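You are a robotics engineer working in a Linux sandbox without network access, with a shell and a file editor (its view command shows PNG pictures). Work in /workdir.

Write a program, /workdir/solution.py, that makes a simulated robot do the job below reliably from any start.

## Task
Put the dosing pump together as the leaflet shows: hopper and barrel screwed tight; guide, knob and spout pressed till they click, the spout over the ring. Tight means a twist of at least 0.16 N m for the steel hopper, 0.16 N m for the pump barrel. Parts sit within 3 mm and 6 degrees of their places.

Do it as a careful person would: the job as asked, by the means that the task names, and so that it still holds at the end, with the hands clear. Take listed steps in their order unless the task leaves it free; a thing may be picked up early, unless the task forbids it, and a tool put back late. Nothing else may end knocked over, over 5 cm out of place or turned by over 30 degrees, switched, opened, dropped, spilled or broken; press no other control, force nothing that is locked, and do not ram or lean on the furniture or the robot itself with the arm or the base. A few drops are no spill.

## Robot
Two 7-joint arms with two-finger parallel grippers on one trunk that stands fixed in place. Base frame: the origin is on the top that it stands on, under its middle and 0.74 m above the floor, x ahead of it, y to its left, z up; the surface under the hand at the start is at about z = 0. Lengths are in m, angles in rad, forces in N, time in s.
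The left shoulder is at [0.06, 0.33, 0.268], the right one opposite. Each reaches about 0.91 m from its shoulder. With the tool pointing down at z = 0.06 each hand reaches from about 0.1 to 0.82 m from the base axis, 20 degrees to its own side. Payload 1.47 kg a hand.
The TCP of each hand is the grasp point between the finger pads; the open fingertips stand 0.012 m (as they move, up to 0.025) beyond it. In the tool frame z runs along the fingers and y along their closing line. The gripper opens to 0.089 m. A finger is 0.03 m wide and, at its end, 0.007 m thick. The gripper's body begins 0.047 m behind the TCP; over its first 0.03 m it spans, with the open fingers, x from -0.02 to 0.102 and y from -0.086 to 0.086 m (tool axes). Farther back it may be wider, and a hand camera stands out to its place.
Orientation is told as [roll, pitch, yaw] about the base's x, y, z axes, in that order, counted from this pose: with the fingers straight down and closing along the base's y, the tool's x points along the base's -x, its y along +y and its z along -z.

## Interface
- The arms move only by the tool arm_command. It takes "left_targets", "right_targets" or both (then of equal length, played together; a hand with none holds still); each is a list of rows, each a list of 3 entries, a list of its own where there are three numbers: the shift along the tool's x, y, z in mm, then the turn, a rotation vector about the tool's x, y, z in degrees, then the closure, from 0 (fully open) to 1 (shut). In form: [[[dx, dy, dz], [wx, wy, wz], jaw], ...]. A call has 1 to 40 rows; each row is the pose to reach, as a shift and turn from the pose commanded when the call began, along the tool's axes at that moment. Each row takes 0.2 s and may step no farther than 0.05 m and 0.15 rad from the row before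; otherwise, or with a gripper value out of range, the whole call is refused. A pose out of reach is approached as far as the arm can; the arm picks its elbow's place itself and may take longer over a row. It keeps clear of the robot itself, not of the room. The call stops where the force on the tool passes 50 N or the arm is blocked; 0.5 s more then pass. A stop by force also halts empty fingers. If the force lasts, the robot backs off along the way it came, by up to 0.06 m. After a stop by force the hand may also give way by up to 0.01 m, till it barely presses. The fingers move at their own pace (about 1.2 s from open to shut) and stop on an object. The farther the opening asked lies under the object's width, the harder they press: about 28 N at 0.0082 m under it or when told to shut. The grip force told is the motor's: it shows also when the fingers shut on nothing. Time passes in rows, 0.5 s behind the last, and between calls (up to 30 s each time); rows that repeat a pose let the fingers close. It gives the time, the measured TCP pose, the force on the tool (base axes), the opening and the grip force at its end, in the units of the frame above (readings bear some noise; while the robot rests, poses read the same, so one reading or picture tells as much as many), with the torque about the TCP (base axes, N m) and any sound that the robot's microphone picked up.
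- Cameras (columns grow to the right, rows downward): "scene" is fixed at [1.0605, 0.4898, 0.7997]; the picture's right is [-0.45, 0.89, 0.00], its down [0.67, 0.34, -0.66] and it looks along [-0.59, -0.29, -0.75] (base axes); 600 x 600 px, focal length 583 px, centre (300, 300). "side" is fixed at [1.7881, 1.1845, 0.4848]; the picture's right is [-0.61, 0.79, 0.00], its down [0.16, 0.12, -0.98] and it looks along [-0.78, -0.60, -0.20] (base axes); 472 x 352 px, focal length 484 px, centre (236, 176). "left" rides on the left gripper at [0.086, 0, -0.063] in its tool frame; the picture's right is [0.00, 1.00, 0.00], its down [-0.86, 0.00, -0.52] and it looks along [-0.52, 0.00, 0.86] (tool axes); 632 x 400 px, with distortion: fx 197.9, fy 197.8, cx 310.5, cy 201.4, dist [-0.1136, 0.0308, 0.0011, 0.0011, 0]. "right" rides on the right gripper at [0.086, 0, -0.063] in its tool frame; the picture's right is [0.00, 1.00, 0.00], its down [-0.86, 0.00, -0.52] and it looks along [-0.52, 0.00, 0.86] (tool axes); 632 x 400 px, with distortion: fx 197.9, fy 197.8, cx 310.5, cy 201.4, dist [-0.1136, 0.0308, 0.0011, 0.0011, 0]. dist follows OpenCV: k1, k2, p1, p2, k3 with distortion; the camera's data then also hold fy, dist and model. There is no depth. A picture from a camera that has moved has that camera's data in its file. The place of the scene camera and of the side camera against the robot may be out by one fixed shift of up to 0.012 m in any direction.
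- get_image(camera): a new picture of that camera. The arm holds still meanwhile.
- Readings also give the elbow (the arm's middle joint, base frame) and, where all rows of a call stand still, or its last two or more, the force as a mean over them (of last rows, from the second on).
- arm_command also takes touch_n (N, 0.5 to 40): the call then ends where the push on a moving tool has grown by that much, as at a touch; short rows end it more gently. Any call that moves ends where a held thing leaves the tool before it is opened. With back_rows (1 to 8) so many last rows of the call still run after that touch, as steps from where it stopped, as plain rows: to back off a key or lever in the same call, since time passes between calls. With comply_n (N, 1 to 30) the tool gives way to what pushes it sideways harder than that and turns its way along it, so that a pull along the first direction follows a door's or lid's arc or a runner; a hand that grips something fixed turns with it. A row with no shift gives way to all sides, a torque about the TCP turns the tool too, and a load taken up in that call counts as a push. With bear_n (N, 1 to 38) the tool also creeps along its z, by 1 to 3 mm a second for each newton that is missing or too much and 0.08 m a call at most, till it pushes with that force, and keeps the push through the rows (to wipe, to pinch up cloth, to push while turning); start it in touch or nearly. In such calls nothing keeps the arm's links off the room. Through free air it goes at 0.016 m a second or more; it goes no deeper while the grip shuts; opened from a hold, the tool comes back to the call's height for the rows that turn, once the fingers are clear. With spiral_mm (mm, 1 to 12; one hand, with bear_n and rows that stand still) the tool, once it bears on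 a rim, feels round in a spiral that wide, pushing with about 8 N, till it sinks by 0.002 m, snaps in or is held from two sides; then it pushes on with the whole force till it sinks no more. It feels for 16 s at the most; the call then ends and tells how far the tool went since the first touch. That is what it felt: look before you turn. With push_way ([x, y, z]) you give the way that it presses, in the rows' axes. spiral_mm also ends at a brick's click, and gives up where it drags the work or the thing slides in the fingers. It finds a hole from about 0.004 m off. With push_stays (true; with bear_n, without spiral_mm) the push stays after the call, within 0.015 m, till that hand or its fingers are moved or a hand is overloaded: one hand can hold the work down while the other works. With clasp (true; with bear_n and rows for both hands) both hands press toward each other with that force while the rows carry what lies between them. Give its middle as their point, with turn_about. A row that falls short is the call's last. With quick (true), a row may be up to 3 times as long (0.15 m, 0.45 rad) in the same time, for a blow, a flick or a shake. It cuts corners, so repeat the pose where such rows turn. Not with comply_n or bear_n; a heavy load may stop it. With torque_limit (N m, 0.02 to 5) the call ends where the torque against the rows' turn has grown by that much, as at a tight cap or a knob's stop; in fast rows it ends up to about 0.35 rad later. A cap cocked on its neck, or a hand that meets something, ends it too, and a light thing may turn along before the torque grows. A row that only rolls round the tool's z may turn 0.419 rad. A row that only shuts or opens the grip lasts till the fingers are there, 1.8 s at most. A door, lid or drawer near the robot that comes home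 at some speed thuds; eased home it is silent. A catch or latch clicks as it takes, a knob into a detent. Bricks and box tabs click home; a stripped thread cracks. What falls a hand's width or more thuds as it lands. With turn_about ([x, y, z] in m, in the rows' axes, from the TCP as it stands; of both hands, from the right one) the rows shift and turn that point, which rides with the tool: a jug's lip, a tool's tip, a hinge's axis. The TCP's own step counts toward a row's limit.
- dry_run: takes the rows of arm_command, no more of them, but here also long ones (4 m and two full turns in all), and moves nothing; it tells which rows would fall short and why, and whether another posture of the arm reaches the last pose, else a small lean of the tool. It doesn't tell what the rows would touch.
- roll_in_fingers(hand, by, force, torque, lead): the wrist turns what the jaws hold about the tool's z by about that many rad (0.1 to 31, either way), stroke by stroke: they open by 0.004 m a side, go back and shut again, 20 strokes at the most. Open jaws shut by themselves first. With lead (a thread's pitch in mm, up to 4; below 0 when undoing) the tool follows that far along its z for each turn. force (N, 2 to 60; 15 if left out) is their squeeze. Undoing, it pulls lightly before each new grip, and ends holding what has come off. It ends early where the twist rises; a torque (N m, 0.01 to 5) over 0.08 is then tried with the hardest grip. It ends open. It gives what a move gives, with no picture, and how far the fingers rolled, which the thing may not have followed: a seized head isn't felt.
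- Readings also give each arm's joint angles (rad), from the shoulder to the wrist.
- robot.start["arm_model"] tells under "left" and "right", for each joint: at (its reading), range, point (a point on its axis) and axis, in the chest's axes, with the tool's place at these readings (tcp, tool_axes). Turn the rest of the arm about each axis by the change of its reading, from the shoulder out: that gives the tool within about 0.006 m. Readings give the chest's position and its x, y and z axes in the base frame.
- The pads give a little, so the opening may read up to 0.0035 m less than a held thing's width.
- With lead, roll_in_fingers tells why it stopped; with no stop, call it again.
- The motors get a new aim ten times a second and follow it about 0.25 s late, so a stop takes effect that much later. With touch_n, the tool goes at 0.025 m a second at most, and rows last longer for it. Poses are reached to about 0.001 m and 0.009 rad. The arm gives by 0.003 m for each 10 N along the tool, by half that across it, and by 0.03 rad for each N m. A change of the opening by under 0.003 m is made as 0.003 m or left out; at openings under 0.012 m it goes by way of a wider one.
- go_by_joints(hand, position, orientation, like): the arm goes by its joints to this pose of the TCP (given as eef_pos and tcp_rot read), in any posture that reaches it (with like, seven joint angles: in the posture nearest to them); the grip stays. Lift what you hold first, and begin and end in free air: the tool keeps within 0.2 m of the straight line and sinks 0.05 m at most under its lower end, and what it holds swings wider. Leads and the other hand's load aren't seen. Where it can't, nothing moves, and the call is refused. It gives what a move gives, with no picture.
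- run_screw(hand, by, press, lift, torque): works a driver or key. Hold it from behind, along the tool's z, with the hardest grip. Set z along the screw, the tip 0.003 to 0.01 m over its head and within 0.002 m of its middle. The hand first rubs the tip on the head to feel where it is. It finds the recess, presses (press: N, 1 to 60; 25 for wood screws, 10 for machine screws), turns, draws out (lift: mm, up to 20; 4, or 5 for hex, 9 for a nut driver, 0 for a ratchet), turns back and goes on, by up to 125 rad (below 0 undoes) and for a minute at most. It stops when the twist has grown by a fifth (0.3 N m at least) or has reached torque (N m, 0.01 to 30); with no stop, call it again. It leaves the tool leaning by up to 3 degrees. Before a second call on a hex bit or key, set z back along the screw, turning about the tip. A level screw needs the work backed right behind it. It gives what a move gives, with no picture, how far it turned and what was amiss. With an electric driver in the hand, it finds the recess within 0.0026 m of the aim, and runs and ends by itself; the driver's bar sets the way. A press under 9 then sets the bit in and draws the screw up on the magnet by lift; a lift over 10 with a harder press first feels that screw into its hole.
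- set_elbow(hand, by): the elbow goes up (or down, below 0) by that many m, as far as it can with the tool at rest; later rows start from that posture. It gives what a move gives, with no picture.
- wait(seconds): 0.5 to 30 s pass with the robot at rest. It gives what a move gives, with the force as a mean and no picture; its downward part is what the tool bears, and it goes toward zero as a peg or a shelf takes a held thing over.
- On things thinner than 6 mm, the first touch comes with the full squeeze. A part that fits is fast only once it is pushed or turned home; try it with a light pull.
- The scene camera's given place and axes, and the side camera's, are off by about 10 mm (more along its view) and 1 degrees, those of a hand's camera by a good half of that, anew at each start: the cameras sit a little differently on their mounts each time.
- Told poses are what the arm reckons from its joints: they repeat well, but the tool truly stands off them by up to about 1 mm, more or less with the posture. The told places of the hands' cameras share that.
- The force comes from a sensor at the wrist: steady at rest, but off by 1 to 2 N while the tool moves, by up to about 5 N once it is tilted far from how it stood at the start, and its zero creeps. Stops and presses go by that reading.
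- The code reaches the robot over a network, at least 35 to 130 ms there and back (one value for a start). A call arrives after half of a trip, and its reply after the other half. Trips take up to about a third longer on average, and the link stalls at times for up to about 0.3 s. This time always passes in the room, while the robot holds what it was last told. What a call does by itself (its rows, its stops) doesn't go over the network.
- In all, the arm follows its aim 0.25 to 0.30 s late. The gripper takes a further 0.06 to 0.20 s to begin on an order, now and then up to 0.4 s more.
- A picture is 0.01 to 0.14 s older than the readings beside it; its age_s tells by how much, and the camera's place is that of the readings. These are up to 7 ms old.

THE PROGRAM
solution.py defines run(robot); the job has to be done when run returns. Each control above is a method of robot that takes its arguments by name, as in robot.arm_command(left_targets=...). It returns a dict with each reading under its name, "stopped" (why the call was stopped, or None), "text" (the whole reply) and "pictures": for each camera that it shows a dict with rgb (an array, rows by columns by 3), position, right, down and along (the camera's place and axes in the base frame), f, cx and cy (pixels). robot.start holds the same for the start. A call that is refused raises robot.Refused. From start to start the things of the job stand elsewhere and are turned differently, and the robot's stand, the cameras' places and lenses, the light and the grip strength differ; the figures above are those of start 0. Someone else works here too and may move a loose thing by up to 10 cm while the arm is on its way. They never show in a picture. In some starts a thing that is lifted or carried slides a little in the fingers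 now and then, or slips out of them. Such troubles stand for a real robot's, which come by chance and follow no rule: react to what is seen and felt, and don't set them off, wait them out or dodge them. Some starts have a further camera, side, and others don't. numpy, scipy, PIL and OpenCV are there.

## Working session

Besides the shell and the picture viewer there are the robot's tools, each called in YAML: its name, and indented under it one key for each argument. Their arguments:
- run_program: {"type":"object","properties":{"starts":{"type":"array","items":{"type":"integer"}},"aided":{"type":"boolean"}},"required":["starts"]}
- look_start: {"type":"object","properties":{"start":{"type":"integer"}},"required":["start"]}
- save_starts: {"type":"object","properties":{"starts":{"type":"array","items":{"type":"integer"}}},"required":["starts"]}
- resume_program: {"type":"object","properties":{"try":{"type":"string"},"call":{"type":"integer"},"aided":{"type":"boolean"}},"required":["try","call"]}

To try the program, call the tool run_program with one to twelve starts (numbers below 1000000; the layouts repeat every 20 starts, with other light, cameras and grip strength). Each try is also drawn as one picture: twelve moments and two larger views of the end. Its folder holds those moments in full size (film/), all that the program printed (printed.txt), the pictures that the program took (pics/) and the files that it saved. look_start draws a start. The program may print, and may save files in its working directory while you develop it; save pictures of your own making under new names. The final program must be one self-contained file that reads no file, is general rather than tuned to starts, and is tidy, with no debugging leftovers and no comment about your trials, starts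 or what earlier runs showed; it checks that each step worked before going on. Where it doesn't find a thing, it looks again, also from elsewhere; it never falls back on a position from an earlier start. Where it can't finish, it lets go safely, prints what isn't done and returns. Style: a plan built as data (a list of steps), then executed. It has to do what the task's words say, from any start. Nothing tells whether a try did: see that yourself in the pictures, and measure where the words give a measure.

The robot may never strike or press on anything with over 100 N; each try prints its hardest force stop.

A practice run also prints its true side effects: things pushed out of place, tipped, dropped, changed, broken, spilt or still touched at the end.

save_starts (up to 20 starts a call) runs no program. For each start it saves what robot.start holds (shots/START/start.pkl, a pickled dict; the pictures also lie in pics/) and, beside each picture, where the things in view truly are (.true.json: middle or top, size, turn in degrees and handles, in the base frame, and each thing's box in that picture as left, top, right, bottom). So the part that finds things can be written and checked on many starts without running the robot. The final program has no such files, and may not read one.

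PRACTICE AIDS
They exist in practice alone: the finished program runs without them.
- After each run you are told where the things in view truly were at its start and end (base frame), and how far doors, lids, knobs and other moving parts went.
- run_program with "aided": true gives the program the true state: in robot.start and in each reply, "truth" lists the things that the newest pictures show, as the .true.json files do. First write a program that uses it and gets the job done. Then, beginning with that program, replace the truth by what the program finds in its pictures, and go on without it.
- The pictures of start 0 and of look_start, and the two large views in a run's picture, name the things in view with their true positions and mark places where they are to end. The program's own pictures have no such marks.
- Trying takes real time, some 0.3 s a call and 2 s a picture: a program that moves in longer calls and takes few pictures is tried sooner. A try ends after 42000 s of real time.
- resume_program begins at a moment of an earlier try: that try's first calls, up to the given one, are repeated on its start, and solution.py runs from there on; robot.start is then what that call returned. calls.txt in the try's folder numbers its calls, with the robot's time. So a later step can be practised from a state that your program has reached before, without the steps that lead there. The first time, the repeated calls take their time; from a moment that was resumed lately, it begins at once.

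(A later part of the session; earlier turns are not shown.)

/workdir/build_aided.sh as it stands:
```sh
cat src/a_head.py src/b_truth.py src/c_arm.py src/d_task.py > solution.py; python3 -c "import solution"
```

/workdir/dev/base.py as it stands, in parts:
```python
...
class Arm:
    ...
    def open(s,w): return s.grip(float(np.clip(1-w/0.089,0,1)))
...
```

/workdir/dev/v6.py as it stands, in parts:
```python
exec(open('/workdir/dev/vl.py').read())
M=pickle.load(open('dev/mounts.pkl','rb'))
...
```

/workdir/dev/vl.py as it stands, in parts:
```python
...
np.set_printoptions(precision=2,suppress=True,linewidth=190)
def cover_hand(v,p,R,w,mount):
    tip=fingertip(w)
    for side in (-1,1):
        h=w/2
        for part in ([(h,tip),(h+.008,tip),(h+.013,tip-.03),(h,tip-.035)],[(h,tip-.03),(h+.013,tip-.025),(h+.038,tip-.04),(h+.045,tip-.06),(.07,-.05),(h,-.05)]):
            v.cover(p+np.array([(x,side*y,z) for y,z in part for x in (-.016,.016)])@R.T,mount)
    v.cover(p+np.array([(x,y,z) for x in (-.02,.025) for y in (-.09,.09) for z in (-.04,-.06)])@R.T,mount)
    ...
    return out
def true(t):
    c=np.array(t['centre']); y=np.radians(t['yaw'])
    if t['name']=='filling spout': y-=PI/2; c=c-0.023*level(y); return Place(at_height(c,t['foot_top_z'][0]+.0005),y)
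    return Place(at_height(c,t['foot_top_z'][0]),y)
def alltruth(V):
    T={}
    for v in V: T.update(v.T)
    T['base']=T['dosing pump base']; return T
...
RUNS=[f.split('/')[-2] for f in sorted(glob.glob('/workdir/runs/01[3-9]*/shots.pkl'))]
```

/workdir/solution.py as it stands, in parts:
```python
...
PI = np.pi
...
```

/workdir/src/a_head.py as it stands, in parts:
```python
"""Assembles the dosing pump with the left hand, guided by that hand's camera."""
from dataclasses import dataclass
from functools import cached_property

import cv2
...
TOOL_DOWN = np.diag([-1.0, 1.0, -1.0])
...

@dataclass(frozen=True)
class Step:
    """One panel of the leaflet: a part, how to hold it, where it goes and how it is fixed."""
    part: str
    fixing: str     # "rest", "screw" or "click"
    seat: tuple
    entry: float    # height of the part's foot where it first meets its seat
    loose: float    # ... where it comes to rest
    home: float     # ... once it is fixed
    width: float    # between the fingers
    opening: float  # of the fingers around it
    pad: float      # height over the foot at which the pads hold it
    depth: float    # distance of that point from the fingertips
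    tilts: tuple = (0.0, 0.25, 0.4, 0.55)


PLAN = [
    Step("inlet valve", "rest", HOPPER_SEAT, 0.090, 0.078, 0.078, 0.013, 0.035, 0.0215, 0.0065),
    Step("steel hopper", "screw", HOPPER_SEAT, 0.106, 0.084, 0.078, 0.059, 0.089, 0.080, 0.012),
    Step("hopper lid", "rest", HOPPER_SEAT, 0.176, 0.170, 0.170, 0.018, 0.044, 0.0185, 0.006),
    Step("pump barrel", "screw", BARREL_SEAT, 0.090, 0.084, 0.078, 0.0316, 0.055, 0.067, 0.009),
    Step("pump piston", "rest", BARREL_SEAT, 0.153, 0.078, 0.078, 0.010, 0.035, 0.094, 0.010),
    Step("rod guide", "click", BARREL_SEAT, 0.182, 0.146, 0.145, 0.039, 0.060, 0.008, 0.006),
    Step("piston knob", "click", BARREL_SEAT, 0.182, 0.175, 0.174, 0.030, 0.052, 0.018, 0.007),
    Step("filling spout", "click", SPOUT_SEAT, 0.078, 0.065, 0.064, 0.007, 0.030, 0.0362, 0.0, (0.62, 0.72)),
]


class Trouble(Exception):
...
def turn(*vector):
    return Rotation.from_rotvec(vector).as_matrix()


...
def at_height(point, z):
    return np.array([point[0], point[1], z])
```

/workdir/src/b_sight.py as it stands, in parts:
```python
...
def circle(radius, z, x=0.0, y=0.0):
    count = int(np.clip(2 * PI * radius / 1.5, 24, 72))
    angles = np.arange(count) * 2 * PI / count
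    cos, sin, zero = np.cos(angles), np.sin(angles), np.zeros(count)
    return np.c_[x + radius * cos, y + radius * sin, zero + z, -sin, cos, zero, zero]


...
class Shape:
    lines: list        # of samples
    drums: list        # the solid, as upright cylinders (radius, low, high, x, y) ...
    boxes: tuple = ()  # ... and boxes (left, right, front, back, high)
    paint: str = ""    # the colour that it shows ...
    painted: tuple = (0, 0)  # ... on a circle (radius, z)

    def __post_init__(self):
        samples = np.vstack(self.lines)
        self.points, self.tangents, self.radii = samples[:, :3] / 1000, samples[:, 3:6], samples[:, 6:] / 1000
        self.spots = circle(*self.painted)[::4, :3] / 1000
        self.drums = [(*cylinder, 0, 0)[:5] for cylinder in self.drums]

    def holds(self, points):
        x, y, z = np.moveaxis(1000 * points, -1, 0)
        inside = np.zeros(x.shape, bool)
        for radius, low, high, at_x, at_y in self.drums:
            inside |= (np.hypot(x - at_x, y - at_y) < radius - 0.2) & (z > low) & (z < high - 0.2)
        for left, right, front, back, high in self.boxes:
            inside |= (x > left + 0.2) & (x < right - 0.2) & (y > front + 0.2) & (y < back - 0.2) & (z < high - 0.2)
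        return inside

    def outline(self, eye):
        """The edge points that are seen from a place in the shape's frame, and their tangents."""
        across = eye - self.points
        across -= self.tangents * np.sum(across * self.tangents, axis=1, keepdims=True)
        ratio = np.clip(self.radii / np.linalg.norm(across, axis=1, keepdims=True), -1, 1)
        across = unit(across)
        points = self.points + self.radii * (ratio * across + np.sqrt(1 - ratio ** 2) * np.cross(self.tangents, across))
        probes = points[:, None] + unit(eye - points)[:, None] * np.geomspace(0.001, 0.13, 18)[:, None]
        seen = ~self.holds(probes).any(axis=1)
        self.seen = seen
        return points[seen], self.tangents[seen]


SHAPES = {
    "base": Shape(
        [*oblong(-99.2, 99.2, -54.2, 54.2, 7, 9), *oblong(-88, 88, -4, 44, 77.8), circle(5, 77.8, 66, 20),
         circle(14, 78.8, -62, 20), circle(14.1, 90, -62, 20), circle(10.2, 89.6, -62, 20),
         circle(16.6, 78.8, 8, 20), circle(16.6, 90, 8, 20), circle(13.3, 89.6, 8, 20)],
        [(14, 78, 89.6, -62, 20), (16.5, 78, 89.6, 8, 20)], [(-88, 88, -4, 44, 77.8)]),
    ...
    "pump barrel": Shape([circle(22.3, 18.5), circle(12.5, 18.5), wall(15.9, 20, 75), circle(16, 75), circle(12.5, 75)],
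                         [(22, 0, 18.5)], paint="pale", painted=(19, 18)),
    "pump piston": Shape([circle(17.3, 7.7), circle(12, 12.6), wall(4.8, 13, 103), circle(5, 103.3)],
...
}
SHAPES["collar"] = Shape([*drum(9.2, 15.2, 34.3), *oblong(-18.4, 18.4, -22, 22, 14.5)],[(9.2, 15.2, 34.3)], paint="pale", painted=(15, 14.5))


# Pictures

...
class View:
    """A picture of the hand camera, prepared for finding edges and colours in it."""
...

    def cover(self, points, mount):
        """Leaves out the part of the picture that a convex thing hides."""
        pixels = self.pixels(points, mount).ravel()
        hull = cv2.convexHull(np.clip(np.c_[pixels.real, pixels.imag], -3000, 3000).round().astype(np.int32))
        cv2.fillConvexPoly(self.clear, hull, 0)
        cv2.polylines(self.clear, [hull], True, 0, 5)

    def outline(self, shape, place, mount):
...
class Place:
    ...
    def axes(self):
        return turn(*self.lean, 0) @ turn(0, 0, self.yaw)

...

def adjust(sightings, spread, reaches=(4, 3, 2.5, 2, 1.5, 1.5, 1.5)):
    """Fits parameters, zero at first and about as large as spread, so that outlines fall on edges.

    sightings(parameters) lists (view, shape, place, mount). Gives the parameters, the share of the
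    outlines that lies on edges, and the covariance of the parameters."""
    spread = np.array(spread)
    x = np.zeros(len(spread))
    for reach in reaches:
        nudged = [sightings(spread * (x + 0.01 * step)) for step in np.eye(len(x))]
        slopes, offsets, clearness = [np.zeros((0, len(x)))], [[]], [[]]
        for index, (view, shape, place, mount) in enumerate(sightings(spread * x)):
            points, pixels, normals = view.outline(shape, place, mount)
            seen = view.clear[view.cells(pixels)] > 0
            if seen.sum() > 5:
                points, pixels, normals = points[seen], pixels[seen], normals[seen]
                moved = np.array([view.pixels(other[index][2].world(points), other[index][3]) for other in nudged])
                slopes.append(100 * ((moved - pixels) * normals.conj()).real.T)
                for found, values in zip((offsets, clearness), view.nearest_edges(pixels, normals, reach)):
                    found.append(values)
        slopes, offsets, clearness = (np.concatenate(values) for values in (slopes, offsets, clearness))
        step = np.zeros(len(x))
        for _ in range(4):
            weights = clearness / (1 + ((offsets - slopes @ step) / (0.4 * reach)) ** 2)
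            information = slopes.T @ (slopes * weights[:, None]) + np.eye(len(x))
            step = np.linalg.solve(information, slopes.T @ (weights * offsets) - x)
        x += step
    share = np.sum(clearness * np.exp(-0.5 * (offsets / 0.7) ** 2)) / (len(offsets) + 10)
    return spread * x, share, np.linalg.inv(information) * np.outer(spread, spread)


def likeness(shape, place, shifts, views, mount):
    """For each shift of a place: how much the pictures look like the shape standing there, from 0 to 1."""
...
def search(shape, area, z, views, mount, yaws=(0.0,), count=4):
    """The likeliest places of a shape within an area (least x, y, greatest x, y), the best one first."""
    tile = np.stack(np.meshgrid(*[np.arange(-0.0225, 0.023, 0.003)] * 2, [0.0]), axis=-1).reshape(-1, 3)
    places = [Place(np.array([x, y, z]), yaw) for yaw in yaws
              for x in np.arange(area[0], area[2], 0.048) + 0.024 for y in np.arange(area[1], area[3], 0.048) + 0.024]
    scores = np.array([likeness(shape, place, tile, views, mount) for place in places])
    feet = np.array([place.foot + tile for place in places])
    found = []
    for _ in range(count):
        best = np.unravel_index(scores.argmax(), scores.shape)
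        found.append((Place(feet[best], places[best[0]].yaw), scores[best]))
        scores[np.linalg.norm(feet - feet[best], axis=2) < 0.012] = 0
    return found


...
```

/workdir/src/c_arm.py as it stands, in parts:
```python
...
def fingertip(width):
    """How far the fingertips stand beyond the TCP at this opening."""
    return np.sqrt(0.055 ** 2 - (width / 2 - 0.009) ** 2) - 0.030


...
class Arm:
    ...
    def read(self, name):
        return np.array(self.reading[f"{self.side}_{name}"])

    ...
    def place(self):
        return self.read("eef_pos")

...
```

```bash
cd /workdir; python3 - <<'E'
p='src/b_sight.py'; s=open(p).read()
a=s.index('SHAPES["collar"]'); b=s.index('# Pictures'); s=s[:a].rstrip('\n')+'\n\n\n'+s[b:]
a=s.index('@dataclass(frozen=True)\nclass Place'); b=s.index('def adjust')
s=s[:a]+s[b:]
s=s.replace('''    def cover(self, points, mount):
        """Leaves out the part of the picture that a convex thing hides."""
        pixels = self.pixels(points, mount).ravel()
        hull = cv2.convexHull(np.clip(np.c_[pixels.real, pixels.imag], -3000, 3000).round().astype(np.int32))
        cv2.fillConvexPoly(self.clear, hull, 0)
        cv2.polylines(self.clear, [hull], True, 0, 5)
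''','''    def without(self, solids, mount):
        """The view less what is hidden by convex solids, each given by its corners."""
        view = copy(self)
        view.clear = self.clear.copy()
        for corners in solids:
            pixels = self.pixels(corners, mount)
            hull = cv2.convexHull(np.clip(np.c_[pixels.real, pixels.imag], -3000, 3000).round().astype(np.int32))
            cv2.fillConvexPoly(view.clear, hull, 0)
            cv2.polylines(view.clear, [hull], True, 0, 3)
        return view
''')
s=s.replace('''    def outline(self, eye):''','''    def solids(self, place):
        return [place.world(np.vstack([circle(radius, z, x, y)[:, :3] for z in (low, high)]) / 1000)
                for radius, low, high, x, y in self.drums]

    def outline(self, eye):''')
s=s.replace("places = [Place(np.array([x, y, z]), yaw) for","places = [standing([x, y, z], yaw) for").replace("Place(feet[best], places[best[0]].yaw)","Place(feet[best], places[best[0]].axes)")
s=s.replace("[(22, 0, 18.5)], paint","[(22, 0, 18.5), (16, 18.5, 75)], paint")
s=s.replace('''    painted: tuple = (0, 0)  # ... on a circle (radius, z)
''','''    painted: tuple = (0, 0)  # ... on a circle (radius, z)
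    hiding: int = None  # how many of the drums hide what is behind them
''').replace("for radius, low, high, at_x, at_y in self.drums:","for radius, low, high, at_x, at_y in self.drums[:self.hiding]:").replace('paint="pale", painted=(19, 18))','paint="pale", painted=(19, 18), hiding=1)')
open(p,'w').write(s)
p='src/a_head.py'; s=open(p).read()
s=s.replace("from functools import cached_property\n","").replace("from dataclasses","from copy import copy\nfrom dataclasses")
s=s.rstrip('\n')+'''


@dataclass(frozen=True)
class Place:
    """Where a thing is: the middle of its foot, and its axes."""
    foot: np.ndarray
    axes: np.ndarray

    @property
    def yaw(self):
        return np.arctan2(self.axes[1, 0], self.axes[0, 0])

    def world(self, points):
        return self.foot + points @ self.axes.T

    def local(self, points):
        return (points - self.foot) @ self.axes

    def moved(self, x=0.0, y=0.0, yaw=0.0, z=0.0, roll=0.0, pitch=0.0):
        return Place(self.foot + [x, y, z], turn(roll, pitch, yaw) @ self.axes)


def standing(foot, yaw=0.0):
    return Place(np.array(foot, float), turn(0, 0, yaw))


'''
open(p,'w').write(s)
p='dev/vl.py'; s=open(p).read()
a=s.index('def cover_hand'); b=s.index('def true')
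s=s[:a]+'''def hand_solids(p,R,w):
    tip,h=fingertip(w),w/2
    links=([(h,tip),(h+.007,tip),(h+.012,tip-.03),(h,tip-.035)],[(h,tip-.03),(h+.013,tip-.025),(h+.038,tip-.04),(h+.045,tip-.06),(.07,-.05),(h,-.05)],[(0,-.04),(.09,-.04),(0,-.06),(.09,-.06)])
    return [p+np.array([(x,side*y,z) for y,z in link for x in (-.015,.015)])@R.T for link in links for side in (-1,1)]
def load(run,pred=lambda t:True,mount=np.zeros(6)):
    out=[]
    for s in pickle.load(open(f'/workdir/runs/{run}/shots.pkl','rb')):
        if pred(s['tag']):
            v=View(s['pic']); v.s=s; v.tag=s['tag']; v.T={t['name']:t for t in s['truth']}
            out.append(v.without(hand_solids(s['p'],s['R'],s['w']),mount))
    return out
'''+s[b:]
s=s.replace("return Place(at_height(c,t['foot_top_z'][0]+.0005),y)","return standing(at_height(c,t['foot_top_z'][0]+.0005),y)").replace("return Place(at_height(c,t['foot_top_z'][0]),y)","return standing(at_height(c,t['foot_top_z'][0]),y)")
open(p,'w').write(s)
E
cat > dev/v7.py <<'E'
# single-view accuracy: errors in the hand's level frame (x away from camera), relative to truth
exec(open('/workdir/dev/vl.py').read())
import collections
M=pickle.load(open('dev/mounts.pkl','rb')); E=collections.defaultdict(list); rng=np.random.default_rng(0)
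def hand(v,d): return turn(0,0,-Rotation.from_matrix(v.s['R']@TOOL_DOWN).as_euler('xyz')[2])@d*1000
def fit(views,S,p,m,**k):
    p0=p.moved(*rng.normal(0,.001,2)); x,sh,C=adjust(lambda x:[(v,S,p0.moved(*x),m) for v in views],[.003,.003,.03],**k); return p0.moved(*x),sh,C
for run in RUNS[::int(sys.argv[1])]:
    m=M[run]; V=load(run,mount=m); D={v.tag:v for v in V}; T=alltruth(V[:9]); off=[]; R=[]
    for i,st in enumerate(PLAN):
        n=st.part; S=SHAPES[n]
        if n+' gripped' not in D: break
        p=true(D[n+' near'].T[n])
        for k,vs in (('above',[D[n+' above']]),('near',[D[n+' near']]),('both',[D[n+' above'],D[n+' near']])):
            q,sh,C=fit(vs,S,p,m); R.append((n[-6:]+' '+k,vs[-1],q.foot-p.foot,sh,likeness(S,q,np.zeros((1,3)),vs,m)[0]))
        g=D[n+' gripped']; q2,sh,C=fit([g],S,q,m); E[n[-6:]+' gripped-both'].append([*hand(g,q2.foot-q.foot)[:2],sh,0])
        if n+' over' not in D: break
        vs=[]
        for k in('aside','over'):
            v=D[n+' '+k]; B=true(v.T['dosing pump base']); held=true(v.T[n])
            sol=S.solids(held)+[c for s2 in PLAN[:i] for c in SHAPES[s2.part].solids(standing(B.world(np.array([*s2.seat,s2.home]))))]
            vs.append(v.without(sol,m))
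        for k,w in (('aside',vs[:1]),('over',vs[1:]),('both',vs)):
            q,sh,C=fit(w,SHAPES['base'],B,m); seat=np.array([*st.seat,0])
            R.append(('B '+n[-6:]+' '+k,v,q.world(seat)-B.world(seat),sh,likeness(SHAPES['base'],q,np.zeros((1,3)),w,m)[0]))
    o=np.median([r[2] for r in R],0)
    for k,v,d,sh,l in R: E[k].append([*hand(v,d-o)[:2],sh,l])
for k,e in E.items():
    e=np.array(e); print('%-20s'%k,'mean',e[:,:2].mean(0),'sd',e[:,:2].std(0),'max %.1f'%np.abs(e[:,:2]).max(),'share %.2f..%.2f like %.2f..%.2f'%(e[:,2].min(),e[:,2].max(),e[:,3].min(),e[:,3].max()))
E
python3 dev/v7.py 1
```

```text
 valve gripped-both  mean [0.1  0.02] sd [0.47 0.85] max 2.6 share 0.22..0.39 like 0.00..0.00
hopper gripped-both  mean [0.12 0.35] sd [0.4  0.38] max 1.4 share 0.28..0.65 like 0.00..0.00
er lid gripped-both  mean [0.07 0.37] sd [0.29 0.65] max 2.4 share 0.42..0.60 like 0.00..0.00
barrel gripped-both  mean [0.38 0.08] sd [0.22 0.22] max 0.8 share 0.43..0.62 like 0.00..0.00
piston gripped-both  mean [0.13 0.  ] sd [0.19 0.18] max 0.5 share 0.65..0.76 like 0.00..0.00
 guide gripped-both  mean [0.24 0.15] sd [0.25 0.49] max 0.8 share 0.62..0.76 like 0.00..0.00
 valve above         mean [ 0.4  -0.04] sd [0.4  0.67] max 1.3 share 0.39..0.68 like 0.47..0.65
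 valve near          mean [0.03 0.31] sd [0.53 0.57] max 1.5 share 0.38..0.62 like 0.33..0.61
 valve both          mean [0.3  0.15] sd [0.37 0.54] max 1.4 share 0.42..0.66 like 0.45..0.65
B  valve aside       mean [ 0.09 -0.09] sd [0.49 0.37] max 0.9 share 0.38..0.53 like 0.21..0.35
B  valve over        mean [0.28 0.26] sd [0.51 0.41] max 1.3 share 0.49..0.74 like 0.22..0.55
B  valve both        mean [0.21 0.17] sd [0.46 0.39] max 1.1 share 0.46..0.61 like 0.36..0.50
hopper above         mean [-0.03  0.02] sd [0.81 0.53] max 2.5 share 0.37..0.87 like 0.20..0.73
hopper near          mean [0.34 0.05] sd [0.54 0.31] max 2.2 share 0.35..0.79 like 0.00..0.65
hopper both          mean [0.23 0.11] sd [0.36 0.54] max 2.0 share 0.35..0.82 like 0.10..0.76
B hopper aside       mean [-0.44 -0.69] sd [0.56 0.64] max 2.6 share 0.31..0.53 like 0.21..0.39
B hopper over        mean [ 0.09 -0.16] sd [0.39 0.37] max 0.8 share 0.51..0.85 like 0.00..0.43
B hopper both        mean [-0.08 -0.23] sd [0.38 0.34] max 0.9 share 0.43..0.59 like 0.23..0.46
er lid above         mean [0.09 0.03] sd [0.3  0.57] max 1.4 share 0.56..0.69 like 0.41..0.52
er lid near          mean [0.21 0.08] sd [0.43 0.38] max 1.1 share 0.49..0.70 like 0.39..0.53
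er lid both          mean [0.15 0.05] sd [0.33 0.46] max 1.2 share 0.53..0.72 like 0.46..0.56
B er lid aside       mean [-0.18 -0.28] sd [0.54 0.42] max 1.3 share 0.44..0.61 like 0.04..0.36
B er lid over        mean [-0.02 -0.23] sd [0.42 0.38] max 1.1 share 0.49..0.73 like 0.00..0.45
B er lid both        mean [-0.08 -0.23] sd [0.44 0.37] max 1.1 share 0.51..0.63 like 0.04..0.48
barrel above         mean [-0.02  0.05] sd [0.33 0.28] max 0.8 share 0.43..0.59 like 0.30..0.52
barrel near          mean [0.09 0.16] sd [0.27 0.35] max 0.9 share 0.48..0.61 like 0.24..0.38
barrel both          mean [0.03 0.12] sd [0.29 0.31] max 0.8 share 0.48..0.60 like 0.30..0.49
B barrel aside       mean [-0.69 -0.41] sd [1.05 0.43] max 3.0 share 0.33..0.64 like 0.19..0.42
B barrel over        mean [ 0.29 -0.02] sd [0.31 0.38] max 1.1 share 0.57..0.75 like 0.00..0.15
B barrel both        mean [ 0.23 -0.17] sd [0.3  0.37] max 0.8 share 0.43..0.67 like 0.22..0.44
piston above         mean [0.07 0.14] sd [0.25 0.2 ] max 0.5 share 0.50..0.84 like 0.33..0.57
piston near          mean [0.04 0.04] sd [0.34 0.19] max 0.9 share 0.57..0.77 like 0.41..0.53
piston both          mean [0.07 0.09] sd [0.26 0.18] max 0.5 share 0.61..0.80 like 0.46..0.61
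B piston aside       mean [-0.22 -0.26] sd [0.41 0.45] max 1.0 share 0.47..0.69 like 0.04..0.11
B piston over        mean [-0.05 -0.27] sd [0.44 0.4 ] max 1.1 share 0.44..0.72 like 0.00..0.14
B piston both        mean [-0.14 -0.26] sd [0.35 0.4 ] max 0.9 share 0.50..0.70 like 0.08..0.24
 guide above         mean [-0.06  0.02] sd [0.28 0.17] max 0.7 share 0.73..0.79 like 0.55..0.64
 guide near          mean [0.12 0.09] sd [0.45 0.17] max 1.1 share 0.71..0.81 like 0.63..0.69
 guide both          mean [0.05 0.07] sd [0.38 0.13] max 0.8 share 0.71..0.83 like 0.66..0.72
B  guide aside       mean [-0.03 -0.13] sd [0.31 0.39] max 0.8 share 0.51..0.74 like 0.00..0.13
B  guide over        mean [ 0.28 -0.08] sd [0.36 0.32] max 0.7 share 0.56..0.74 like 0.00..0.07
B  guide both        mean [ 0.11 -0.12] sd [0.23 0.35] max 0.7 share 0.54..0.75 like 0.00..0.21
n knob gripped-both  mean [0.05 0.16] sd [0.35 0.63] max 1.4 share 0.34..0.60 like 0.00..0.00
n knob above         mean [-0.11  0.14] sd [0.26 0.2 ] max 0.6 share 0.79..0.85 like 0.10..0.67
n knob near          mean [-0.21  0.17] sd [0.33 0.28] max 1.0 share 0.55..0.69 like 0.30..0.60
n knob both          mean [-0.14  0.16] sd [0.24 0.19] max 0.7 share 0.63..0.77 like 0.27..0.68
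B n knob aside       mean [ 0.08 -0.1 ] sd [0.36 0.38] max 1.0 share 0.49..0.71 like 0.00..0.07
B n knob over        mean [ 0.23 -0.11] sd [0.43 0.29] max 1.3 share 0.55..0.73 like 0.00..0.02
B n knob both        mean [ 0.15 -0.11] sd [0.36 0.32] max 1.2 share 0.55..0.72 like 0.00..0.09
 spout gripped-both  mean [0.19 0.55] sd [0.22 0.49] max 1.4 share 0.34..0.54 like 0.00..0.00
 spout above         mean [ 0.42 -0.07] sd [0.42 0.39] max 1.1 share 0.38..0.53 like 0.29..0.41
 spout near          mean [ 0.41 -0.5 ] sd [0.4  1.27] max 4.3 share 0.27..0.52 like 0.21..0.38
 spout both          mean [ 0.42 -0.14] sd [0.41 0.42] max 1.2 share 0.38..0.52 like 0.33..0.44
B  spout aside       mean [-1.03 -0.61] sd [0.52 1.32] max 3.2 share 0.46..0.61 like 0.00..0.01
B  spout over        mean [-0.46 -0.27] sd [1.02 1.06] max 3.0 share 0.54..0.65 like 0.00..0.00
B  spout both        mean [-0.7  -0.37] sd [0.63 1.09] max 2.3 share 0.48..0.59 like 0.00..0.01
```

```bash
cd /workdir; cat > dev/v8.py <<'E'
exec(open('/workdir/dev/vl.py').read())
import collections
M=pickle.load(open('dev/mounts.pkl','rb')); E=collections.defaultdict(list); rng=np.random.default_rng(0)
def fit(views,S,starts,m,spread):
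    R=[]
    for p in starts:
        x,sh,C=adjust(lambda x:[(v,S,p.moved(*x),m) for v in views],spread,reaches=(2.5,2,1.5,1.5)); R.append((sh,p.moved(*x)))
    return sorted(R,key=lambda r:-r[0])
for run in RUNS[::int(sys.argv[1])]:
    m=M[run]; V=load(run,mount=m); D={v.tag:v for v in V}
    for i,st in enumerate(PLAN):
        n=st.part; S=SHAPES[n]
        if n+' over' not in D: break
        p=true(D[n+' near'].T[n]); sh,q=fit([D[n+' above'],D[n+' near']],S,[p.moved(a,b) for a in(-.001,.001) for b in(-.001,.001)],m,[.003,.003,.03])[0]
        g=D[n+' gripped'].s; foot=g['R'].T@(q.foot-g['p'])*[1,0,1]; ax=g['R'].T@q.axes
        for k in('gripped','aside','over'):
            v=D[n+' '+k]; h=Place(v.s['p']+v.s['R']@foot,v.s['R']@ax)
            R=fit([v],S,[h.moved(z=z) for z in np.arange(0,-.011,-.002)],m,[.0002,.0002,.003,.004])
            t=v.T[n]; dz=t['centre'][2]-D[n+' gripped'].T[n]['centre'][2]-(h.foot[2]-q.foot[2])
            E[n[-6:]+' '+k].append([1000*(R[0][1].foot[2]-h.foot[2]-dz),1000*dz,R[0][0]])
        if n+' fitted' in D:
            v=D[n+' fitted']; B=true(v.T['dosing pump base']); sol=[c for s2 in PLAN[:i+1] for c in SHAPES[s2.part].solids(standing(B.world(np.array([*s2.seat,s2.home]))))]
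            B=fit([v.without(sol,m)],SHAPES['base'],[B],m,[.002,.002,.02])[0][1]
            h=standing(B.world(np.array([*st.seat,st.home])),B.yaw-PI/2)
            R=fit([v],S,[h.moved(z=z) for z in np.arange(-.002,.013,.002)],m,[.0004,.0004,.03,.004])
            E[n[-6:]+' fitted'].append([1000*(R[0][1].foot[2]-h.foot[2]),0,R[0][0]])
for k,e in sorted(E.items()):
    e=np.array(e); print('%-16s'%k,'mean %.1f sd %.1f min %.1f max %.1f'%(e[:,0].mean(),e[:,0].std(),e[:,0].min(),e[:,0].max()),'share %.2f..%.2f'%(e[:,2].min(),e[:,2].max()),e[e[:,1]<-1.8,:2].round(1).tolist())
E
python3 dev/v8.py 1
```

```text
 guide aside     mean 0.5 sd 0.4 min -0.1 max 1.3 share 0.45..0.71 []
 guide fitted    mean -0.7 sd 0.6 min -1.9 max 0.4 share 0.58..0.71 []
 guide gripped   mean 0.3 sd 0.2 min -0.1 max 0.8 share 0.53..0.75 []
 guide over      mean 0.8 sd 0.5 min -0.1 max 1.7 share 0.52..0.68 []
 spout aside     mean -7.0 sd 3.7 min -15.9 max -3.1 share 0.34..0.47 []
 spout fitted    mean 1.6 sd 4.6 min -5.7 max 11.2 share 0.12..0.28 []
 spout gripped   mean -1.4 sd 2.8 min -8.2 max 1.1 share 0.30..0.51 []
 spout over      mean -7.4 sd 5.9 min -17.3 max 2.0 share 0.24..0.49 [[-11.9, -2.9], [2.0, -2.4]]
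 valve aside     mean -0.2 sd 0.6 min -1.7 max 1.3 share 0.21..0.41 []
 valve fitted    mean 1.4 sd 1.5 min -0.5 max 5.6 share 0.32..0.46 []
 valve gripped   mean -0.0 sd 0.4 min -0.9 max 0.7 share 0.23..0.35 []
 valve over      mean -1.6 sd 4.7 min -13.8 max 1.5 share 0.25..0.45 []
barrel aside     mean 0.7 sd 0.5 min -0.2 max 1.7 share 0.38..0.58 []
barrel fitted    mean 0.2 sd 0.3 min -0.4 max 0.8 share 0.26..0.50 []
barrel gripped   mean 0.3 sd 0.3 min -0.3 max 1.1 share 0.34..0.62 []
barrel over      mean 0.9 sd 0.4 min 0.3 max 1.7 share 0.30..0.50 [[0.6, -4.7]]
er lid aside     mean -0.1 sd 0.4 min -0.8 max 1.0 share 0.38..0.60 []
er lid fitted    mean -0.7 sd 0.6 min -2.1 max 0.3 share 0.53..0.68 []
er lid gripped   mean 0.2 sd 0.4 min -0.7 max 0.9 share 0.39..0.60 []
er lid over      mean 0.2 sd 0.6 min -0.6 max 1.3 share 0.45..0.67 [[1.3, -2.1]]
hopper aside     mean -0.4 sd 0.7 min -1.9 max 1.2 share 0.38..0.64 [[-0.4, -5.7], [-0.7, -2.9]]
hopper fitted    mean -0.2 sd 0.3 min -0.8 max 0.4 share 0.56..0.71 []
hopper gripped   mean 0.3 sd 0.8 min -2.0 max 1.0 share 0.44..0.70 []
hopper over      mean 0.2 sd 0.8 min -2.2 max 1.7 share 0.47..0.68 [[-0.0, -6.0], [-0.0, -2.5]]
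n knob aside     mean -0.2 sd 0.5 min -1.2 max 0.7 share 0.50..0.65 []
n knob fitted    mean -0.0 sd 0.7 min -0.9 max 1.3 share 0.50..0.68 []
n knob gripped   mean 0.1 sd 0.3 min -0.7 max 0.5 share 0.32..0.59 []
n knob over      mean 0.0 sd 0.3 min -0.7 max 0.6 share 0.44..0.67 [[0.2, -1.9]]
piston aside     mean -1.7 sd 1.9 min -4.9 max 1.7 share 0.29..0.46 []
piston fitted    mean 0.2 sd 1.4 min -1.6 max 3.2 share 0.30..0.42 []
piston gripped   mean 0.2 sd 0.6 min -0.4 max 2.3 share 0.65..0.76 []
piston over      mean -2.9 sd 2.8 min -9.5 max 0.7 share 0.34..0.46 []
```

```bash
cd /workdir
cat > dev/t4.py <<'E'
import re,glob,collections,numpy as np
R=collections.defaultdict(list)
for f in sorted(glob.glob('runs/01[56]*/printed.txt')):
    for sec in open(f).read().split('== ')[1:]:
        n=sec.split('\n')[0]; e=re.search(r'err \[([^\]]*)\]',sec); m=re.findall(r'  (lowered|spiral) t ([\d.]+).*?\] \[([-\d. e]*)\]',sec)
        if not e or not m: continue
        e=np.linalg.norm(np.array(e[1].split(),float))
        z=[1000*float(x[2].split()[2]) for x in m]
        R[n].append((round(e,1),'%.0f'%z[0]+(''if len(m)==1 else '>%.0f(%.0fs)'%(z[-1],float(m[-1][1])-float(m[0][1])))))
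for n in R: print(n,' '.join('%.1f:%s'%x for x in sorted(R[n])))
E
python3 dev/t4.py
```

```text
inlet valve 0.6:78 0.7:78 0.8:78 0.8:87>78(3s) 1.0:78 1.0:88>78(3s) 1.1:88>78(3s) 1.2:78 1.3:88>78(3s) 1.4:78 1.7:88>78(18s) 1.7:89>78(4s) 1.8:87>78(7s) 1.8:88>78(3s) 1.8:89>78(3s) 1.9:89>78(18s)
steel hopper 0.7:84 0.9:84 1.0:84 1.2:84 1.4:84 1.4:84 1.5:90>84(5s) 1.6:83 1.6:84 1.6:84 1.7:90>84(7s) 1.8:89>84(18s) 1.8:90>84(5s) 1.9:90>84(17s) 1.9:90>84(18s) 1.9:90>84(6s)
hopper lid 0.6:169 0.6:174>168(9s) 0.7:174>169(17s) 0.7:174>169(4s) 0.9:170 0.9:173>169(6s) 1.2:174>169(9s) 1.3:169 1.3:174>169(8s) 1.3:175>169(4s) 1.3:175>169(8s) 1.6:169 1.6:174>169(8s) 1.7:174>169(7s) 1.8:174>169(8s) 1.8:175>174(39s)
pump barrel 0.7:84 0.9:84 1.0:84 1.2:84 1.2:89>84(18s) 1.5:84 1.5:90>85(18s) 1.6:84 1.6:84 1.6:90>85(18s) 1.7:84 1.7:84 1.8:84 1.8:86>84(4s)
pump piston 0.7:150>77(22s) 0.7:78 0.9:78 0.9:78 1.1:78 1.2:78 1.3:151>78(7s) 1.3:78 1.4:150>77(22s) 1.4:78 1.5:78 1.7:151>77(22s) 2.0:151>78(7s)
rod guide 0.6:146 0.7:146 0.9:146 1.2:146 1.2:149>146(10s) 1.2:150>146(7s) 1.3:146 1.3:152>146(3s) 1.3:153>146(3s) 1.5:152>145(4s) 1.5:153>146(4s) 1.6:152>145(4s) 1.7:151>146(18s)
piston knob 0.9:175 1.1:175 1.1:180>175(18s) 1.2:176 1.5:175 1.5:176 1.5:176 1.6:179>175(9s) 1.7:176 1.8:175 1.8:175 1.9:180>176(4s) 1.9:182>176(10s)
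filling spout 0.6:64 0.9:64 1.0:62 1.2:64 1.2:65 1.2:71>61(17s) 1.4:64 1.6:64
```

```bash
cd /workdir && ls -la . src dev && cat src/a_head.py && cat build_aided.sh
```

```text
.:
total 76
drwxr-xr-x  9 agent agent  4096 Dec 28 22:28 .
drwxr-xr-x 22 root  root   4096 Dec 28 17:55 ..
-rw-r--r--  1 agent agent   104 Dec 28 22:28 build_aided.sh
drwxr-xr-x  2 agent agent  4096 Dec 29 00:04 dev
drwxr-xr-x  2 agent agent  4096 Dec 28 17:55 pics
drwxr-xr-x 33 agent agent  4096 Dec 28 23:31 runs
drwxr-xr-x 21 agent agent  4096 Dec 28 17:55 shots
-rw-r--r--  1 agent agent 28281 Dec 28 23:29 solution.py
drwxr-xr-x  2 agent agent  4096 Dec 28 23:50 src
drwxr-xr-x  3 agent agent  4096 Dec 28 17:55 start0
drwxr-xr-x  2 agent agent  4096 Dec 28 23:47 view

dev:
total 140
drwxr-xr-x 2 agent agent 4096 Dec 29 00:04 .
drwxr-xr-x 9 agent agent 4096 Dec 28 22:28 ..
-rw-r--r-- 1 agent agent 2538 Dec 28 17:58 ba.py
-rw-r--r-- 1 agent agent 4680 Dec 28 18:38 base.py
-rw-r--r-- 1 agent agent  733 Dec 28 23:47 crop.py
-rw-r--r-- 1 agent agent 1350 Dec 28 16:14 e1.py
-rw-r--r-- 1 agent agent 2015 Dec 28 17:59 e2.py
-rw-r--r-- 1 agent agent 1330 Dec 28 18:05 e3.py
-rw-r--r-- 1 agent agent  395 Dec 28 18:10 e4.py
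-rw-r--r-- 1 agent agent 1884 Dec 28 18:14 e5.py
-rw-r--r-- 1 agent agent 1269 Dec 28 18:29 e6.py
-rw-r--r-- 1 agent agent  736 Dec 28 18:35 e7.py
-rw-r--r-- 1 agent agent 2220 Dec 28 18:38 e8.py
-rw-r--r-- 1 agent agent 1073 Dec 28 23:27 ev.py
-rw-r--r-- 1 agent agent 1144 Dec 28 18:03 geo.py
-rw-r--r-- 1 agent agent 1138 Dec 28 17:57 kin.py
-rwxr-xr-x 1 agent agent  191 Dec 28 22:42 log.sh
-rw-r--r-- 1 agent agent 1952 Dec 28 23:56 mounts.pkl
-rw-r--r-- 1 agent agent 1932 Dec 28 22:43 p1.py
-rw-r--r-- 1 agent agent  379 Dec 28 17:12 sheet.py
-rw-r--r-- 1 agent agent  875 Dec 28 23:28 t1.py
-rw-r--r-- 1 agent agent 1202 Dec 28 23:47 t2.py
-rw-r--r-- 1 agent agent  785 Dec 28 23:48 t3.py
-rw-r--r-- 1 agent agent  644 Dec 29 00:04 t4.py
-rw-r--r-- 1 agent agent  434 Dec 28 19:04 v1.py
-rw-r--r-- 1 agent agent  727 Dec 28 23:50 v2.py
-rw-r--r-- 1 agent agent  713 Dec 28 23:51 v3.py
-rw-r--r-- 1 agent agent 2527 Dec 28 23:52 v4.py
-rw-r--r-- 1 agent agent 2063 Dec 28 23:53 v5.py
-rw-r--r-- 1 agent agent  720 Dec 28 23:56 v6.py
-rw-r--r-- 1 agent agent 2078 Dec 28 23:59 v7.py
-rw-r--r-- 1 agent agent 2018 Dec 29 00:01 v8.py
-rw-r--r-- 1 agent agent 2231 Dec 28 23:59 vl.py
-rw-r--r-- 1 agent agent  176 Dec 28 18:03 x4.npy

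src:
total 56
drwxr-xr-x 2 agent agent  4096 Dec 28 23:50 .
drwxr-xr-x 9 agent agent  4096 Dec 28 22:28 ..
-rw-r--r-- 1 agent agent  3508 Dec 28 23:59 a_head.py
-rw-r--r-- 1 agent agent 16303 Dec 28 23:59 b_sight.py
-rw-r--r-- 1 agent agent  3143 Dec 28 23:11 b_truth.py
-rw-r--r-- 1 agent agent  7080 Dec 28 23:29 c_arm.py
-rw-r--r-- 1 agent agent 15431 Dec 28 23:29 d_task.py
"""Assembles the dosing pump with the left hand, guided by that hand's camera."""
from copy import copy
from dataclasses import dataclass

import cv2
import numpy as np
from scipy.optimize import least_squares
from scipy.spatial.transform import Rotation

PI = np.pi
UP = np.array([0.0, 0.0, 1.0])

# The robot. Lengths are in m, angles in rad, forces in N.
SHOULDER = np.array([0.06, 0.33, 0.268])
TOOL_DOWN = np.diag([-1.0, 1.0, -1.0])
FULL_OPENING = 0.089
CAMERA_PLACE = np.array([0.086, 0.0, -0.063])
MOUNT_SPREAD = np.array([0.004, 0.004, 0.008, 0.012, 0.012, 0.012])  # how far the camera may sit off its told place
SIGHT = 0.42  # the distance up to which the camera shows a part well
RIGHT_HAND_REST = (0.33, -0.40, 0.45)
GIVE_DOWN, GIVE_INWARD = 0.0007, 0.00016  # m per N of a downward push

# The pump. Seats are given in the frame of its base plate.
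HOPPER_SEAT = (-0.062, 0.020)
BARREL_SEAT = (0.008, 0.020)
SPOUT_SEAT = (0.066, 0.020)
TRAY_FLOOR = 0.004
OVER_LOOSE_PARTS = 0.125
OVER_THE_PUMP = 0.215
THREAD_PITCH = 0.003
TIGHT = 0.22


@dataclass(frozen=True)
class Step:
    """One panel of the leaflet: a part, how to hold it, where it goes and how it is fixed."""
    part: str
    fixing: str     # "rest", "screw" or "click"
    seat: tuple
    entry: float    # height of the part's foot where it first meets its seat
    loose: float    # ... where it comes to rest
    home: float     # ... once it is fixed
    width: float    # between the fingers
    opening: float  # of the fingers around it
    pad: float      # height over the foot at which the pads hold it
    depth: float    # distance of that point from the fingertips
    tilts: tuple = (0.0, 0.25, 0.4, 0.55)


PLAN = [
    Step("inlet valve", "rest", HOPPER_SEAT, 0.090, 0.078, 0.078, 0.013, 0.035, 0.0215, 0.0065),
    Step("steel hopper", "screw", HOPPER_SEAT, 0.106, 0.084, 0.078, 0.059, 0.089, 0.080, 0.012),
    Step("hopper lid", "rest", HOPPER_SEAT, 0.176, 0.170, 0.170, 0.018, 0.044, 0.0185, 0.006),
    Step("pump barrel", "screw", BARREL_SEAT, 0.090, 0.084, 0.078, 0.0316, 0.055, 0.067, 0.009),
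    Step("pump piston", "rest", BARREL_SEAT, 0.153, 0.078, 0.078, 0.010, 0.035, 0.094, 0.010),
    Step("rod guide", "click", BARREL_SEAT, 0.182, 0.146, 0.145, 0.039, 0.060, 0.008, 0.006),
    Step("piston knob", "click", BARREL_SEAT, 0.182, 0.175, 0.174, 0.030, 0.052, 0.018, 0.007),
    Step("filling spout", "click", SPOUT_SEAT, 0.078, 0.065, 0.064, 0.007, 0.030, 0.0362, 0.0, (0.62, 0.72)),
]


class Trouble(Exception):
    """A move or a check went wrong; the step may be tried again."""


def wrap(angle):
    return (angle + PI) % (2 * PI) - PI


def turn(*vector):
    return Rotation.from_rotvec(vector).as_matrix()


def level(angle):
    return np.array([np.cos(angle), np.sin(angle), 0.0])


def at_height(point, z):
    return np.array([point[0], point[1], z])


@dataclass(frozen=True)
class Place:
    """Where a thing is: the middle of its foot, and its axes."""
    foot: np.ndarray
    axes: np.ndarray

    @property
    def yaw(self):
        return np.arctan2(self.axes[1, 0], self.axes[0, 0])

    def world(self, points):
        return self.foot + points @ self.axes.T

    def local(self, points):
        return (points - self.foot) @ self.axes

    def moved(self, x=0.0, y=0.0, yaw=0.0, z=0.0, roll=0.0, pitch=0.0):
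        return Place(self.foot + [x, y, z], turn(roll, pitch, yaw) @ self.axes)


def standing(foot, yaw=0.0):
    return Place(np.array(foot, float), turn(0, 0, yaw))


cat src/a_head.py src/b_truth.py src/c_arm.py src/d_task.py > solution.py; python3 -c "import solution"
```

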